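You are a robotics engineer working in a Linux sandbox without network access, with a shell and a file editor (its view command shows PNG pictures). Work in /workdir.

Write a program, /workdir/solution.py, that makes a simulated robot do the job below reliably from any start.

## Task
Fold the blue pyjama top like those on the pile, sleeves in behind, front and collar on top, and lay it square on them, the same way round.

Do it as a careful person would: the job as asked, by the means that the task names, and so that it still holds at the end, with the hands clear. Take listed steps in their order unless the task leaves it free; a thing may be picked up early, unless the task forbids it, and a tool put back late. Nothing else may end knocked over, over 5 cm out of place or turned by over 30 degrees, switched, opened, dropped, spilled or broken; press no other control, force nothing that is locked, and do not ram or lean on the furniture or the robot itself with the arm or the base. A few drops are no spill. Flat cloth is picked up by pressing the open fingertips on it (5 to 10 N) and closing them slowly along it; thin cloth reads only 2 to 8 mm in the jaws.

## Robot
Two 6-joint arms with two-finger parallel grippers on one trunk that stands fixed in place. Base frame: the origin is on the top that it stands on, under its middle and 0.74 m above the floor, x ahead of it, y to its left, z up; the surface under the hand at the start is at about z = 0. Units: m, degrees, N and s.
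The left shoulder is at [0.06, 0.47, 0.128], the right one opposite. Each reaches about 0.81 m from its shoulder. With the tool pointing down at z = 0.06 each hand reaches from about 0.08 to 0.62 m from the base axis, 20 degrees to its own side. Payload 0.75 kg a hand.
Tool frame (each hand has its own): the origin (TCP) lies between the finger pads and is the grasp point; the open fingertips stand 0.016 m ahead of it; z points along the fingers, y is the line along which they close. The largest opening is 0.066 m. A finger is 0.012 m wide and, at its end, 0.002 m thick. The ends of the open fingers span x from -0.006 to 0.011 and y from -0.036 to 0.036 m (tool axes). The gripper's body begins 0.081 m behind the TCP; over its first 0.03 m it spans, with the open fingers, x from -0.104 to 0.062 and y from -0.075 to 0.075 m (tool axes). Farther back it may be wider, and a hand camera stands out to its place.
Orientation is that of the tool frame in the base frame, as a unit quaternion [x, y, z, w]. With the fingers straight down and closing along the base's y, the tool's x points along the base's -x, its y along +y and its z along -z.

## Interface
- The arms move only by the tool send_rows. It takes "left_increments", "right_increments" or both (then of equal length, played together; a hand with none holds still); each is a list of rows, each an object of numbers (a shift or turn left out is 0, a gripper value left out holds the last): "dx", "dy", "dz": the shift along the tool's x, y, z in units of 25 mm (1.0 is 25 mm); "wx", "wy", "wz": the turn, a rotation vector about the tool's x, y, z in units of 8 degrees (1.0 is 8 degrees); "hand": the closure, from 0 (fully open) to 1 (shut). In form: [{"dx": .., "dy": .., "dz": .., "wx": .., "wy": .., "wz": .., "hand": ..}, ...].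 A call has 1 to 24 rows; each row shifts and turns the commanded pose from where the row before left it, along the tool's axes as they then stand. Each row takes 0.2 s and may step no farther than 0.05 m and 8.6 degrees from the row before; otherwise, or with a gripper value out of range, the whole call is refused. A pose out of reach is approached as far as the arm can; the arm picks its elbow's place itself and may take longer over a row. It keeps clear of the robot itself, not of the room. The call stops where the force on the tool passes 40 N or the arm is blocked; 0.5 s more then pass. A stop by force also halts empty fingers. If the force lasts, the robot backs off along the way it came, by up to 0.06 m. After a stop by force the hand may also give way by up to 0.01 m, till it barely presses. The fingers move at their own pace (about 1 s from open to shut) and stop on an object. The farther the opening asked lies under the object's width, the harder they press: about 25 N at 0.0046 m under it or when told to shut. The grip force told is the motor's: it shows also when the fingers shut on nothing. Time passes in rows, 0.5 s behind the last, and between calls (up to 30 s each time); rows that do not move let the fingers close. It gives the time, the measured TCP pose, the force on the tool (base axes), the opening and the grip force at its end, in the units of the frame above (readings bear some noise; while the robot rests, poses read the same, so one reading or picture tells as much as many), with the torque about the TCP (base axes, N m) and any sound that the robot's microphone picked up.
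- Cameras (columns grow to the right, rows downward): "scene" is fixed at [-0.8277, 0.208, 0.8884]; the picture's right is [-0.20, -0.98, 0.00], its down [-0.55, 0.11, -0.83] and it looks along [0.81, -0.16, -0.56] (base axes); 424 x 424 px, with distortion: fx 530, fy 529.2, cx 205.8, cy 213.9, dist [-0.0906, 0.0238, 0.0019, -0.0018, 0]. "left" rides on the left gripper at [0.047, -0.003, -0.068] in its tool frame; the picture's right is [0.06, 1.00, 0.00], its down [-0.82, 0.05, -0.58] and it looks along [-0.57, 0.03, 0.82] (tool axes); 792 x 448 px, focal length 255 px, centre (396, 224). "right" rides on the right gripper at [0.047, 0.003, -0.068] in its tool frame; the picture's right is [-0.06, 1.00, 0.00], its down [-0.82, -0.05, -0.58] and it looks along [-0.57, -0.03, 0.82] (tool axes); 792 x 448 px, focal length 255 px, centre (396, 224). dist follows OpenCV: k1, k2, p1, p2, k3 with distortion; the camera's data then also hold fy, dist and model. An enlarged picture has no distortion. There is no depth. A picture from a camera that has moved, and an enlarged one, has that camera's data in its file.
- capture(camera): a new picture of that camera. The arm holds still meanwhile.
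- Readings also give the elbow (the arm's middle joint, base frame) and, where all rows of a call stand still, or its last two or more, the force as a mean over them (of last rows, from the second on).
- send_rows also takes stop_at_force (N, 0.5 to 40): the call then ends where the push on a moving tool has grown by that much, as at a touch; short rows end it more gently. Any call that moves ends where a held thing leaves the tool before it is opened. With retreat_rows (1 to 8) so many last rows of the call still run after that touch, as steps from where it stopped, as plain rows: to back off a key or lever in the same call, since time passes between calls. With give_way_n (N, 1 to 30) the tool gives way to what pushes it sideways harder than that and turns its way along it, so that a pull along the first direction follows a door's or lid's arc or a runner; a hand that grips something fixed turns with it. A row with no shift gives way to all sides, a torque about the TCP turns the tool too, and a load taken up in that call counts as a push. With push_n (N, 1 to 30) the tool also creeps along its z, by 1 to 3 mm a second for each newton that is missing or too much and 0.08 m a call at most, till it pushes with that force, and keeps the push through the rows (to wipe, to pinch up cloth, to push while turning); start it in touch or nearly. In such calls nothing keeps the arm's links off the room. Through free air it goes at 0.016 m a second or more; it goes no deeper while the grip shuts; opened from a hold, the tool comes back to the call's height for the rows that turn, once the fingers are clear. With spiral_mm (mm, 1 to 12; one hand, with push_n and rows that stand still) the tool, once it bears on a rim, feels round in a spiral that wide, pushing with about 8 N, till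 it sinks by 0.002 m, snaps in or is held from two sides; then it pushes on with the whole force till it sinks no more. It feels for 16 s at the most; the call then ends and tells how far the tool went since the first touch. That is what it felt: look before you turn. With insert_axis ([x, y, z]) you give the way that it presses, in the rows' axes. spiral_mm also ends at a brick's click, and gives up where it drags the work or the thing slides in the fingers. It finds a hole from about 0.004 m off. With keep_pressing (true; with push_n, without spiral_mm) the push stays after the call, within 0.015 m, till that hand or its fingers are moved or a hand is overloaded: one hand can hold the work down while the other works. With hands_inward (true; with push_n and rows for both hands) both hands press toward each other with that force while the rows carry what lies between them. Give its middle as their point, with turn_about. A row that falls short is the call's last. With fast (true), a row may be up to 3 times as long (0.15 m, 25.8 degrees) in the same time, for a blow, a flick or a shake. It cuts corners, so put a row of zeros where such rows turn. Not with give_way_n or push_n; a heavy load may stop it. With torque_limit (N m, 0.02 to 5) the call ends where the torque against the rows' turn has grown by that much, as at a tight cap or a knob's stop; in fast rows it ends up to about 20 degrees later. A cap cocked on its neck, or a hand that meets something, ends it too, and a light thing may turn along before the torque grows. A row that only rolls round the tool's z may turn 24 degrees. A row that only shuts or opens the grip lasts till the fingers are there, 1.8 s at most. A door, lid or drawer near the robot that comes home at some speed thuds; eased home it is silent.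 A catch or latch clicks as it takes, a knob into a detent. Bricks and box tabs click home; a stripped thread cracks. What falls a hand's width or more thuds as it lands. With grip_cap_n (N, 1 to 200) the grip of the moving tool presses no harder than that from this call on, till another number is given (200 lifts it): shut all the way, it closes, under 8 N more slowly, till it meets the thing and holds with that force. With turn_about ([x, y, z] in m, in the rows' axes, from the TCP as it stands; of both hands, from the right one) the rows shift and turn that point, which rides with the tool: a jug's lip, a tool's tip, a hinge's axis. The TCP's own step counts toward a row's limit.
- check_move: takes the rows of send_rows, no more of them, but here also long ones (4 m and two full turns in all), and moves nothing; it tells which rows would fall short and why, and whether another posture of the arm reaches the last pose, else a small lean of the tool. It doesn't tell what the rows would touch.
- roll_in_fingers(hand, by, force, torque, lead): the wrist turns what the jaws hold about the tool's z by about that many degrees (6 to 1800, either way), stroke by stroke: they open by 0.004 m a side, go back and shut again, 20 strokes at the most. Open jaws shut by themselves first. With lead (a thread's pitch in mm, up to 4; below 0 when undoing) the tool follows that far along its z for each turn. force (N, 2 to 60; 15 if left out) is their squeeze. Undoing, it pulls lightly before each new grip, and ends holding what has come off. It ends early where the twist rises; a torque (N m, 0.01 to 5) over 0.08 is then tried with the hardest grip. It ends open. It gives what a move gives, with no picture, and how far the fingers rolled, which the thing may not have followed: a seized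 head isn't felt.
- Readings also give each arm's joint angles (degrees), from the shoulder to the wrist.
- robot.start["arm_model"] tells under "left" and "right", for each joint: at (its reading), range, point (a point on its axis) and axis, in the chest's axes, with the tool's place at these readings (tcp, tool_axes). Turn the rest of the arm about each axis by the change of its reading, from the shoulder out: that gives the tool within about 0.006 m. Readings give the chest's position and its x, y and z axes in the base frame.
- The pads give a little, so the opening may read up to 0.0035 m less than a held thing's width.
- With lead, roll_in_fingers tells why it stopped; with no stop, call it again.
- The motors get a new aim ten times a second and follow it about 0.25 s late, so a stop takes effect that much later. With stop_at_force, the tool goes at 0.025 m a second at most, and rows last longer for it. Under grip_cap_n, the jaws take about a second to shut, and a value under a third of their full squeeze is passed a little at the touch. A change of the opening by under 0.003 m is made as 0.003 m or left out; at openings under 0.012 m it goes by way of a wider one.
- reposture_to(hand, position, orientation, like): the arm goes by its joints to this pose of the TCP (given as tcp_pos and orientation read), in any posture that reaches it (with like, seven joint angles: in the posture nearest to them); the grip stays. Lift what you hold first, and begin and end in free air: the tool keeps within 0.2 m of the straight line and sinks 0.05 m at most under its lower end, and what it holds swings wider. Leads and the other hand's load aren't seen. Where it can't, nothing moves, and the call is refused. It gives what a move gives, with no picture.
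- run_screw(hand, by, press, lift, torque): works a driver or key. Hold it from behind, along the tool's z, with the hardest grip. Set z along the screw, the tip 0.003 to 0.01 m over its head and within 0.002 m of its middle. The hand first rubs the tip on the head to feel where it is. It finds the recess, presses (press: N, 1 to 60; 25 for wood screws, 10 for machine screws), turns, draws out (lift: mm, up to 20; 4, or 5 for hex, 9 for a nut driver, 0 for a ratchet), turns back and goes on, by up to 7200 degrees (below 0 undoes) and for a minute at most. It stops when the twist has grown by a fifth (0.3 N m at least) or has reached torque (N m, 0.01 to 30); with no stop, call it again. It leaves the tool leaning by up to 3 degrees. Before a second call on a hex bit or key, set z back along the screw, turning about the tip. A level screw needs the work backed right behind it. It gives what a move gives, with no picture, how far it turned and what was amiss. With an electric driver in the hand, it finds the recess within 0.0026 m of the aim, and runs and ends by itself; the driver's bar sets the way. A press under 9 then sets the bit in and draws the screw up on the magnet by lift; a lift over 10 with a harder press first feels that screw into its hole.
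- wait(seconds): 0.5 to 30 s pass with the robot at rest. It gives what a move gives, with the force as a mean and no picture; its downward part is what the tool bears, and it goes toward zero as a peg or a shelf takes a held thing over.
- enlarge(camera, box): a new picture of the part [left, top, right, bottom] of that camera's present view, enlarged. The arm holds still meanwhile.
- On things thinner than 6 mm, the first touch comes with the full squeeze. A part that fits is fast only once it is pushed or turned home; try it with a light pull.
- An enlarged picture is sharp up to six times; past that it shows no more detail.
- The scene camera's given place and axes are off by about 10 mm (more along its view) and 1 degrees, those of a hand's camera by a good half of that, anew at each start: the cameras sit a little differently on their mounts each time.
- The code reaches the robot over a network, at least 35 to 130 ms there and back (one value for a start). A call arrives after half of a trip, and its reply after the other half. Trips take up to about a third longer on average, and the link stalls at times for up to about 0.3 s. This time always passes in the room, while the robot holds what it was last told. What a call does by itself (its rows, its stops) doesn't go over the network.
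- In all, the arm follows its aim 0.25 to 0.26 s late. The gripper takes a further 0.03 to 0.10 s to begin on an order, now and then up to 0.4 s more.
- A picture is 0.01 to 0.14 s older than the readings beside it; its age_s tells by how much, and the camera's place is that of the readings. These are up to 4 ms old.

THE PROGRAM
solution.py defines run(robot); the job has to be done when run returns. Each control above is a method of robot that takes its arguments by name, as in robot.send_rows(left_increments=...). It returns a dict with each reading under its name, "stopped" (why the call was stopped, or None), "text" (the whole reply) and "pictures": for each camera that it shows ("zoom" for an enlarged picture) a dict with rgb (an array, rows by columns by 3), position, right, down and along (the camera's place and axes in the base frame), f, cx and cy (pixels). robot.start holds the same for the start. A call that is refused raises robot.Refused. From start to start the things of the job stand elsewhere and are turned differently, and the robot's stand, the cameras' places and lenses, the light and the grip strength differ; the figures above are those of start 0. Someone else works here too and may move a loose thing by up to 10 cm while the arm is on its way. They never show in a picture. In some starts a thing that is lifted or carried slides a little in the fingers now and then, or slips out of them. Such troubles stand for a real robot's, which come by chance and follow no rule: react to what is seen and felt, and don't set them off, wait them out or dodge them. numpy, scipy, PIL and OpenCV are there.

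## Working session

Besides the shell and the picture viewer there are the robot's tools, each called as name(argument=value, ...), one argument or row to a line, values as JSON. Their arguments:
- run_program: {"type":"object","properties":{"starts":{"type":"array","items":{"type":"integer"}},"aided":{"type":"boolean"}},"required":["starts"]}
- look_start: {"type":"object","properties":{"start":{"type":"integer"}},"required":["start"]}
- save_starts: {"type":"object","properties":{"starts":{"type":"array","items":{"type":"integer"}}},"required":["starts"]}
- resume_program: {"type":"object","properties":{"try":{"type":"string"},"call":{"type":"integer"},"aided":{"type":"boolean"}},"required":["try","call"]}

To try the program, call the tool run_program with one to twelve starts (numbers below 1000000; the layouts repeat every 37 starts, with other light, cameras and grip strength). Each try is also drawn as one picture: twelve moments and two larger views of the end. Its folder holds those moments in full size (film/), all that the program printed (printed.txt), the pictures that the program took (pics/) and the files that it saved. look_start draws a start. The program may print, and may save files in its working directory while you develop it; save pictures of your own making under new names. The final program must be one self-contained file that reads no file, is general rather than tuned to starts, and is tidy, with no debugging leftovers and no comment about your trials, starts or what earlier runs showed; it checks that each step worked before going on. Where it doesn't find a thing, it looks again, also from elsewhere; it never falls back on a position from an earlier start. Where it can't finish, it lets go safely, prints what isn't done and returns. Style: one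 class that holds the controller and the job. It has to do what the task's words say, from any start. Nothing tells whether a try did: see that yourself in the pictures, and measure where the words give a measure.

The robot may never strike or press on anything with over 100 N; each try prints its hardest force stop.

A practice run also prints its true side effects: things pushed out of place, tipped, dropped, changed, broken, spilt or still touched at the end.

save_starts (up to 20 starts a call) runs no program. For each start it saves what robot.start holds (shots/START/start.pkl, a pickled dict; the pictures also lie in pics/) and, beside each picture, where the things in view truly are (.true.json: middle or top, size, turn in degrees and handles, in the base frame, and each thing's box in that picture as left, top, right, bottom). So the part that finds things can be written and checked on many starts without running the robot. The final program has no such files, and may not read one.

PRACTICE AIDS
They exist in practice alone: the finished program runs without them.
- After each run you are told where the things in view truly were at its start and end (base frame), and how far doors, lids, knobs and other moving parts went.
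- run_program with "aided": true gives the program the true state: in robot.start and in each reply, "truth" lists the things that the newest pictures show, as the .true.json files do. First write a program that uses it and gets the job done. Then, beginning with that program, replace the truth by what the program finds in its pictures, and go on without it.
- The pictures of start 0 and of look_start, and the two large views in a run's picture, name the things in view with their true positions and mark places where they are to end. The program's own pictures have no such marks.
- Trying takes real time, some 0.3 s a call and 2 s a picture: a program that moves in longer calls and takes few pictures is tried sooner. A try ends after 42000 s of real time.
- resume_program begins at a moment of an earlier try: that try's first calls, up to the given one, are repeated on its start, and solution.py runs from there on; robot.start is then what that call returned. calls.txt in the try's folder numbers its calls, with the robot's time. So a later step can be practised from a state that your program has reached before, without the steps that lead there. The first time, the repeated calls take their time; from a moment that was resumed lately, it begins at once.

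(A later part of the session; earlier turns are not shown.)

View /workdir/v/m.png

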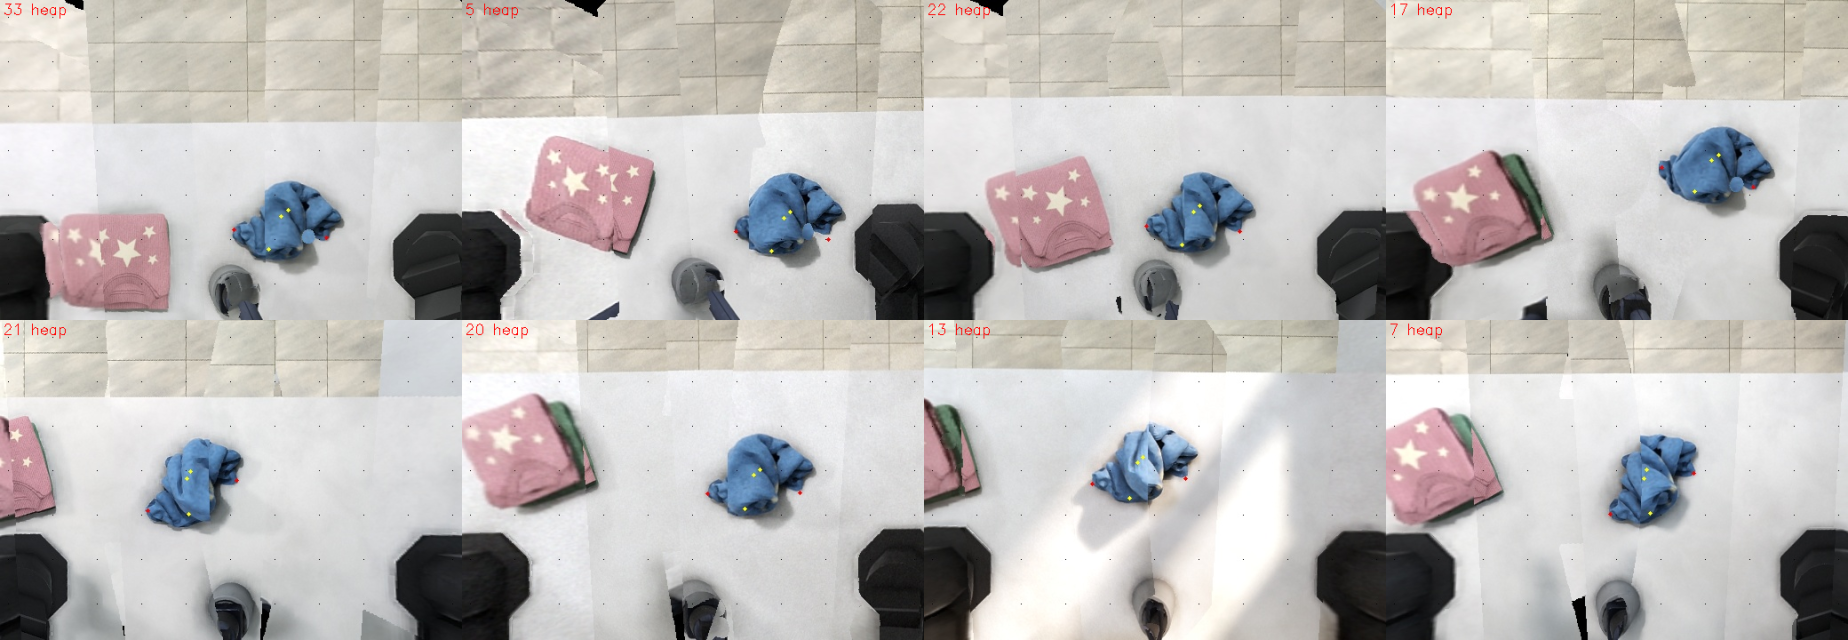

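```bash
cd /workdir && ls -la . src tools runs | head -150
```

```text
.:
total 88
drwxr-xr-x 10 agent agent  4096 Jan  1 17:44 .
drwxr-xr-x 22 root  root   4096 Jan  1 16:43 ..
drwxr-xr-x  2 agent agent  4096 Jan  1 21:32 __pycache__
-rwxr-xr-x  1 agent agent   193 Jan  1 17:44 build.sh
drwxr-xr-x  2 agent agent  4096 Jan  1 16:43 pics
drwxr-xr-x 86 agent agent  4096 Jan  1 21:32 runs
drwxr-xr-x 39 agent agent  4096 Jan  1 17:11 shots
-rw-r--r--  1 agent agent 38480 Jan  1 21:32 solution.py
drwxr-xr-x  2 agent agent  4096 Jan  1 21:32 src
drwxr-xr-x  3 agent agent  4096 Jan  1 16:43 start0
drwxr-xr-x  2 agent agent  4096 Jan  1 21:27 tools
drwxr-xr-x  2 agent agent  4096 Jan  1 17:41 v

runs:
total 344
drwxr-xr-x 86 agent agent 4096 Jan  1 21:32 .
drwxr-xr-x 10 agent agent 4096 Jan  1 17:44 ..
drwxr-xr-x  3 agent agent 4096 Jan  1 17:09 002_start1
drwxr-xr-x  4 agent agent 4096 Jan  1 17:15 004_start0
drwxr-xr-x  4 agent agent 4096 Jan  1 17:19 005_start0
drwxr-xr-x  4 agent agent 4096 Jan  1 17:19 005_start1
drwxr-xr-x  4 agent agent 4096 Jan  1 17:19 005_start2
drwxr-xr-x  4 agent agent 4096 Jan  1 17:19 005_start29
drwxr-xr-x  4 agent agent 4096 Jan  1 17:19 005_start3
drwxr-xr-x  4 agent agent 4096 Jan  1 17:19 005_start4
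drwxr-xr-x  4 agent agent 4096 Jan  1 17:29 006_start1
drwxr-xr-x  4 agent agent 4096 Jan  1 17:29 006_start17
drwxr-xr-x  4 agent agent 4096 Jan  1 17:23 006_start2
drwxr-xr-x  4 agent agent 4096 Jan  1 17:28 006_start26
drwxr-xr-x  4 agent agent 4096 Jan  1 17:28 006_start27
drwxr-xr-x  4 agent agent 4096 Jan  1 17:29 006_start29
drwxr-xr-x  4 agent agent 4096 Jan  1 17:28 006_start31
drwxr-xr-x  4 agent agent 4096 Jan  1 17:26 006_start4
drwxr-xr-x  4 agent agent 4096 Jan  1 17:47 007_start0
drwxr-xr-x  4 agent agent 4096 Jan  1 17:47 007_start12
drwxr-xr-x  4 agent agent 4096 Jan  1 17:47 007_start13
drwxr-xr-x  4 agent agent 4096 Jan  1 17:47 007_start21
drwxr-xr-x  4 agent agent 4096 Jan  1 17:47 007_start28
drwxr-xr-x  4 agent agent 4096 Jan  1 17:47 007_start29
drwxr-xr-x  4 agent agent 4096 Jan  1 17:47 007_start33
drwxr-xr-x  4 agent agent 4096 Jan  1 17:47 007_start35
drwxr-xr-x  4 agent agent 4096 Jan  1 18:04 008_start0
drwxr-xr-x  4 agent agent 4096 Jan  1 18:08 008_start1
drwxr-xr-x  4 agent agent 4096 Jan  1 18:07 008_start10
drwxr-xr-x  4 agent agent 4096 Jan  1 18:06 008_start14
drwxr-xr-x  4 agent agent 4096 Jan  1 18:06 008_start16
drwxr-xr-x  4 agent agent 4096 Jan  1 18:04 008_start19
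drwxr-xr-x  4 agent agent 4096 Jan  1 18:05 008_start24
drwxr-xr-x  4 agent agent 4096 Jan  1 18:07 008_start27
drwxr-xr-x  4 agent agent 4096 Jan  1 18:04 008_start29
drwxr-xr-x  4 agent agent 4096 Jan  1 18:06 008_start31
drwxr-xr-x  4 agent agent 4096 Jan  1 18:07 008_start34
drwxr-xr-x  4 agent agent 4096 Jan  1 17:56 008_start9
drwxr-xr-x  4 agent agent 4096 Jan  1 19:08 009_start0
drwxr-xr-x  4 agent agent 4096 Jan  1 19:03 009_start11
drwxr-xr-x  4 agent agent 4096 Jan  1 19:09 009_start13
drwxr-xr-x  4 agent agent 4096 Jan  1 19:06 009_start15
drwxr-xr-x  4 agent agent 4096 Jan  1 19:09 009_start16
drwxr-xr-x  4 agent agent 4096 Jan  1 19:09 009_start19
drwxr-xr-x  4 agent agent 4096 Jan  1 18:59 009_start20
drwxr-xr-x  4 agent agent 4096 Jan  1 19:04 009_start24
drwxr-xr-x  4 agent agent 4096 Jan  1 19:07 009_start25
drwxr-xr-x  4 agent agent 4096 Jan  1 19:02 009_start30
drwxr-xr-x  4 agent agent 4096 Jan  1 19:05 009_start32
drwxr-xr-x  4 agent agent 4096 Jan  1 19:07 009_start7
drwxr-xr-x  4 agent agent 4096 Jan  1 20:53 010_start11
drwxr-xr-x  4 agent agent 4096 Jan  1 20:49 010_start13
drwxr-xr-x  4 agent agent 4096 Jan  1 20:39 010_start16
drwxr-xr-x  4 agent agent 4096 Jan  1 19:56 010_start21
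drwxr-xr-x  4 agent agent 4096 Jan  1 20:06 010_start23
drwxr-xr-x  4 agent agent 4096 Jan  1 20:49 010_start25
drwxr-xr-x  4 agent agent 4096 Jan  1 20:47 010_start3
drwxr-xr-x  4 agent agent 4096 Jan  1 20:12 010_start30
drwxr-xr-x  4 agent agent 4096 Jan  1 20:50 010_start32
drwxr-xr-x  4 agent agent 4096 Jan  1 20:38 010_start50
drwxr-xr-x  4 agent agent 4096 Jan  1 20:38 010_start6
drwxr-xr-x  4 agent agent 4096 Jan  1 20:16 010_start7
drwxr-xr-x  4 agent agent 4096 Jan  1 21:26 011_start11
drwxr-xr-x  4 agent agent 4096 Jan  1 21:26 011_start13
drwxr-xr-x  4 agent agent 4096 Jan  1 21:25 011_start15
drwxr-xr-x  4 agent agent 4096 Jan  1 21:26 011_start16
drwxr-xr-x  4 agent agent 4096 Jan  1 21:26 011_start19
drwxr-xr-x  4 agent agent 4096 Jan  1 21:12 011_start23
drwxr-xr-x  4 agent agent 4096 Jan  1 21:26 011_start25
drwxr-xr-x  4 agent agent 4096 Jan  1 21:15 011_start3
drwxr-xr-x  4 agent agent 4096 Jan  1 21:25 011_start30
drwxr-xr-x  4 agent agent 4096 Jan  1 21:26 011_start32
drwxr-xr-x  4 agent agent 4096 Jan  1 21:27 011_start6
drwxr-xr-x  4 agent agent 4096 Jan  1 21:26 011_start7
drwxr-xr-x  4 agent agent 4096 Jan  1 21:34 012_start11
drwxr-xr-x  4 agent agent 4096 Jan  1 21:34 012_start13
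drwxr-xr-x  4 agent agent 4096 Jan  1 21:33 012_start17
drwxr-xr-x  4 agent agent 4096 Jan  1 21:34 012_start20
drwxr-xr-x  4 agent agent 4096 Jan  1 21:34 012_start21
drwxr-xr-x  4 agent agent 4096 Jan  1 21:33 012_start22
drwxr-xr-x  4 agent agent 4096 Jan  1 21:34 012_start25
drwxr-xr-x  4 agent agent 4096 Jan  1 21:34 012_start30
drwxr-xr-x  4 agent agent 4096 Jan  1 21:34 012_start32
drwxr-xr-x  4 agent agent 4096 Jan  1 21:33 012_start33
drwxr-xr-x  4 agent agent 4096 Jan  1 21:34 012_start5
drwxr-xr-x  4 agent agent 4096 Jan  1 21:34 012_start7

src:
total 92
drwxr-xr-x  2 agent agent  4096 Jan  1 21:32 .
drwxr-xr-x 10 agent agent  4096 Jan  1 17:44 ..
-rw-r--r--  1 agent agent  8799 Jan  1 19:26 a_head.py
-rw-r--r--  1 agent agent 22782 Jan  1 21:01 b_ctrl.py
-rw-r--r--  1 agent agent  4482 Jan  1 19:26 dev.py
-rw-r--r--  1 agent agent  1489 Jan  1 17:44 e4.py
-rw-r--r--  1 agent agent  1924 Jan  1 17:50 e5.py
-rw-r--r--  1 agent agent  6940 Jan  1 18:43 e6.py
-rw-r--r--  1 agent agent  9298 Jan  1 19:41 e7.py
-rw-r--r--  1 agent agent  6347 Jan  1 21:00 e8.py
-rw-r--r--  1 agent agent  2417 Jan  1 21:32 e9.py

tools:
total 220
drwxr-xr-x  2 agent agent  4096 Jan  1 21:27 .
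drwxr-xr-x 10 agent agent  4096 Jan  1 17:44 ..
-rw-r--r--  1 agent agent  1367 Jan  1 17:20 cal.py
-rw-r--r--  1 agent agent  1885 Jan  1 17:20 cal2.py
-rw-r--r--  1 agent agent  2401 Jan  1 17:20 cal3.py
-rw-r--r--  1 agent agent  3404 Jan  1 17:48 cal4.py
-rw-r--r--  1 agent agent 96903 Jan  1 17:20 caldata.pkl
-rw-r--r--  1 agent agent  3022 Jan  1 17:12 devlib.py
-rw-r--r--  1 agent agent  5435 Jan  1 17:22 dl.py
-rw-r--r--  1 agent agent  1214 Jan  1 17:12 e1.py
-rw-r--r--  1 agent agent  1710 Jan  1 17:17 e2.py
-rw-r--r--  1 agent agent  2046 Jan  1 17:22 e3.py
-rw-r--r--  1 agent agent  2211 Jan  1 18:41 fake.py
-rw-r--r--  1 agent agent  2413 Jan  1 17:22 kin.py
-rw-r--r--  1 agent agent   845 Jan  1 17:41 mont.py
-rw-r--r--  1 agent agent   752 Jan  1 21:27 pk.py
-rw-r--r--  1 agent agent 38480 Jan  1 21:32 sol.py
-rw-r--r--  1 agent agent  1197 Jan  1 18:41 t6.py
-rw-r--r--  1 agent agent  1097 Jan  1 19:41 t7.py
-rw-r--r--  1 agent agent  1197 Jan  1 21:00 t8.py
-rw-r--r--  1 agent agent   819 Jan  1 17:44 t_tips.py
-rw-r--r--  1 agent agent  1008 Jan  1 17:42 tab.py
```

```bash
cd /workdir && cat src/a_head.py
```

```text
"""Fold the blue pyjama top and lay it on the pile."""
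import itertools

import cv2
import numpy as np
from scipy import ndimage
from scipy.optimize import least_squares
from scipy.spatial.transform import Rotation

SIDES = ("left", "right")
SIGN = {"left": 1, "right": -1}
UP = np.array([0.0, 0.0, 1.0])

# The arm: shoulder, links, joint limits, and the fingers in the tool frame.
SHOULDER = {hand: np.array([0.06, 0.47 * SIGN[hand], 0.128]) for hand in SIDES}
UPPER_ARM, FOREARM, HAND = np.array([0.06, 0.0, 0.3]), 0.3, 0.2
JOINT_MIN = np.array([-170.0, -100.0, 14.0, -170.0, -100.0, -168.0])
JOINT_MAX = np.array([170.0, 67.0, 173.0, 170.0, 121.0, 168.0])
FLANGE_TO_TOOL = np.array([[0.0, 0.0, 1.0], [0.0, 1.0, 0.0], [-1.0, 0.0, 0.0]])
FINGER_TIPS = np.array([[0.0063, -0.0347, 0.02], [0.0063, 0.0347, 0.02]])
TIP = 0.016

# The print on a folded top: x across it, y toward the collar, z above the table.
STARS = np.array([[-0.0094, -0.0209, 0.0492], [0.0398, -0.0552, 0.0513], [-0.0565, -0.0582, 0.0493],
                  [-0.0616, -0.0008, 0.0421], [0.0437, 0.0009, 0.0421]])

# The map of the table: its columns run along x and its rows along y.
CELL, MAP_CORNER, MAP_SHAPE = 0.002, np.array([-0.2, -0.7]), (700, 450)
MAP = np.stack(np.meshgrid(np.arange(MAP_SHAPE[1]), np.arange(MAP_SHAPE[0])), -1) * CELL + MAP_CORNER

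# Spread of the joints' zero errors (degrees) and of the camera's seat (mm, degrees).
ERROR_SPREAD = np.array([1.5, 1.0, 1.2, 2.5, 2.5, 2.5, 4.0, 4.0, 4.0, 0.6, 0.6, 0.6])


class GiveUp(Exception):
    """A step cannot be done."""


def unit(v):
    v = np.asarray(v, float)
    return v / np.linalg.norm(v)


def heading(v):
    return np.degrees(np.arctan2(v[1], v[0]))


def direction(angle):
    return np.array([np.cos(np.radians(angle)), np.sin(np.radians(angle))])


def wrap(angle):
    return (angle + 180.0) % 360.0 - 180.0


def at(xy, z):
    return np.array([xy[0], xy[1], z], float)


def rot(axis, angle):
    """Rotation by so many degrees about axis 0, 1 or 2."""
    c, s = np.cos(np.radians(angle)), np.sin(np.radians(angle))
    i, j = (axis + 1) % 3, (axis + 2) % 3
    m = np.eye(3)
    m[i, i], m[i, j], m[j, i], m[j, j] = c, -s, s, c
    return m


def tool(yaw, lean=0.0, roll=0.0):
    """Fingers down, leaning toward the heading yaw and closing across it, then rolled."""
    return rot(2, yaw) @ rot(1, 180.0 - lean) @ rot(2, -roll)


def forward(hand, q):
    """TCP position and tool axes for six joint angles."""
    s = -SIGN[hand]
    upper = rot(2, s * q[0]) @ rot(1, q[1])
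    fore = upper @ rot(1, q[2] - 90.0)
    flange = fore @ rot(0, s * q[3]) @ rot(1, q[4]) @ rot(0, s * q[5])
    p = SHOULDER[hand] + upper @ UPPER_ARM + FOREARM * fore[:, 0] + HAND * flange[:, 0]
    return p, flange @ FLANGE_TO_TOOL


def inverse(hand, p, axes):
    """Elbow-up joint angles for a TCP pose, or None beyond the arm's length."""
    s, upper = -SIGN[hand], np.linalg.norm(UPPER_ARM)
    wrist = p - HAND * axes[:, 2] - SHOULDER[hand]
    out, span = np.hypot(wrist[0], wrist[1]), np.linalg.norm(wrist)
    if not 0.06 < span < upper + FOREARM:
        return None
    rise = np.arctan2(wrist[2], out) + np.arccos((upper ** 2 + span ** 2 - FOREARM ** 2) / (2 * upper * span))
    shoulder = 90.0 - np.degrees(rise + np.arctan2(UPPER_ARM[0], UPPER_ARM[2]))
    dip = -heading([out - upper * np.cos(rise), wrist[2] - upper * np.sin(rise)])
    m = (rot(2, heading(wrist)) @ rot(1, dip)).T @ axes @ FLANGE_TO_TOOL.T
    return np.array([s * heading(wrist), shoulder, dip - shoulder + 90.0, s * heading([-m[2, 0], m[1, 0]]),
                     np.degrees(np.arccos(np.clip(m[0, 0], -1, 1))), s * heading([m[0, 2], m[0, 1]])])


def segment_distance(point, a, b):
    t = np.clip((point - a) @ (b - a) / max((b - a) @ (b - a), 1e-12), 0, 1)
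    return np.linalg.norm(point - a - t * (b - a))


def project(view, points):
    """Pixels and depths of points of the base frame."""
    v = (np.asarray(points) - view["origin"]) @ view["axes"]
    return view["centre"] + view["f"] * v[..., :2] / np.maximum(v[..., 2:], 1e-3), v[..., 2]


def on_plane(view, pixels, z=0.0):
    """Where the rays of pixels meet the level z."""
    xy = (np.asarray(pixels, float) - view["centre"]) / view["f"]
    rays = np.concatenate([xy, np.ones_like(xy[..., :1])], -1) @ view["axes"].T
    return view["origin"] + rays * (z - view["origin"][2]) / np.minimum(rays[..., 2:], -1e-3)


def fit_rigid(model, seen):
    """Turn (degrees) and shift that lay model points on seen points, in the plane."""
    a, b = model - model.mean(0), seen - seen.mean(0)
    angle = heading([(a * b).sum(), (a[:, 0] * b[:, 1] - a[:, 1] * b[:, 0]).sum()])
    return angle, seen.mean(0) - rot(2, angle)[:2, :2] @ model.mean(0)


def largest_blob(mask):
    labels, count = ndimage.label(mask, np.ones((3, 3)))
    return labels == 1 + np.argmax(np.bincount(labels.ravel())[1:]) if count else mask


def disc(radius):
    return cv2.getStructuringElement(cv2.MORPH_ELLIPSE, (2 * radius + 1, 2 * radius + 1))


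def opened(mask, radius):
    return cv2.morphologyEx(mask.astype(np.uint8), cv2.MORPH_OPEN, disc(radius)) > 0


def closed(mask, radius):
    return cv2.morphologyEx(mask.astype(np.uint8), cv2.MORPH_CLOSE, disc(radius)) > 0


def grown(mask, radius):
    return cv2.dilate(mask.astype(np.uint8), disc(radius)) > 0


def colours(view):
    """The picture's channels, smoothed and scaled so that the table is white."""
    rgb = cv2.GaussianBlur(view["rgb"].astype(np.float32), (0, 0), 0.9) / view["white"]
    return rgb[..., 0], rgb[..., 1], rgb[..., 2]


def pink_mask(view):
    r, g, b = colours(view)
    return opened((r + 0.02 > 1.17 * (g + 0.02)) & (b > 0.97 * g) & (r < 2.3 * g) & (r > 0.12), 1)


def blue_mask(rgb):
    """The blue cloth in a picture whose colours are scaled so that the table is white."""
    r, g, b = np.moveaxis(cv2.GaussianBlur(rgb, (0, 0), 0.7), -1, 0)
    return (b - r > 0.055 + 0.14 * b) & (g - r > 0.33 * (b - r)) & (b > g)


def garment(mosaic):
    """The cells of the map that the blue top covers."""
    return ndimage.binary_fill_holes(largest_blob(closed(opened(blue_mask(mosaic), 1), 2)))


def print_blobs(view, cloth):
    """Middles and areas of the light patches that the cloth's mask encloses."""
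    red = colours(view)[0] + colours(view)[1]
    labels, count = ndimage.label(ndimage.binary_fill_holes(cloth) & ~cloth)
    blobs = []
    for index in range(1, count + 1):
        hole = labels == index
        if hole.sum() < 6:
            continue
        near = grown(hole, 2)
        ground, light = np.median(red[grown(hole, 4) & ~near]), np.percentile(red[hole], 90)
        if light > 1.15 * ground and np.percentile(red[near], 3) > 0.6 * ground:
            weight = np.clip(((red - ground) / (light - ground) - 0.2) / 0.6, 0, 1) * near
            blobs.append((*ndimage.center_of_mass(weight)[::-1], weight.sum()))
    return np.array(sorted(blobs, key=lambda blob: -blob[2])[:8]).reshape(-1, 3)


def match_stars(view, cloth, z):
    """Which stars of the print show at which pixels, or None."""
    blobs = print_blobs(view, cloth)
    if len(blobs) < 4:
        return None
    seen, model, best = on_plane(view, blobs[:, :2], z)[:, :2], STARS[:, :2], None
    for big, other, star in itertools.product(range(2), range(len(seen)), range(1, 5)):
        if other == big:
            continue
        got = complex(*(seen[other] - seen[big])) / complex(*(model[star] - model[0]))
        if not 0.7 < abs(got) < 1.4:
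            continue
        laid = (model - model[0]) @ np.array([[got.real, got.imag], [-got.imag, got.real]]) + seen[big]
        gaps = np.linalg.norm(laid[:, None] - seen[None], axis=2)
        cost = np.minimum(gaps.min(1), 0.018).sum() + 0.02 * big
        stars = np.flatnonzero(gaps.min(1) < 0.018)
        if len(stars) >= 4 and (best is None or cost < best[0]):
            best = (cost, stars, blobs[gaps.argmin(1)[stars], :2])
    return best and best[1:]


def finger_tips(brightest):
    """Pixels of the open fingers' upper corners, from each pixel's greatest brightness so far."""
    labels, _ = ndimage.label(opened(brightest[:300] < 0.55, 1))
    tips = []
    for side, column in ((1, 190), (-1, 600)):
        rows, cols = np.nonzero(labels == np.bincount(labels[200:260, column], minlength=2)[1:].argmax() + 1)
        if not len(rows):
            return None
        corner = np.argmax(side * cols - 1.5 * rows)
        tips.append([cols[corner], rows[corner]])
    tips = np.array(tips, float)
    return tips if (np.abs(tips - [[303, 175], [489, 175]]) < 45).all() else None


def to_cell(xy):
    """Column and row in the map of the table."""
    return (np.asarray(xy)[..., :2] - MAP_CORNER) / CELL


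def to_spot(cell):
    return np.asarray(cell) * CELL + MAP_CORNER
```

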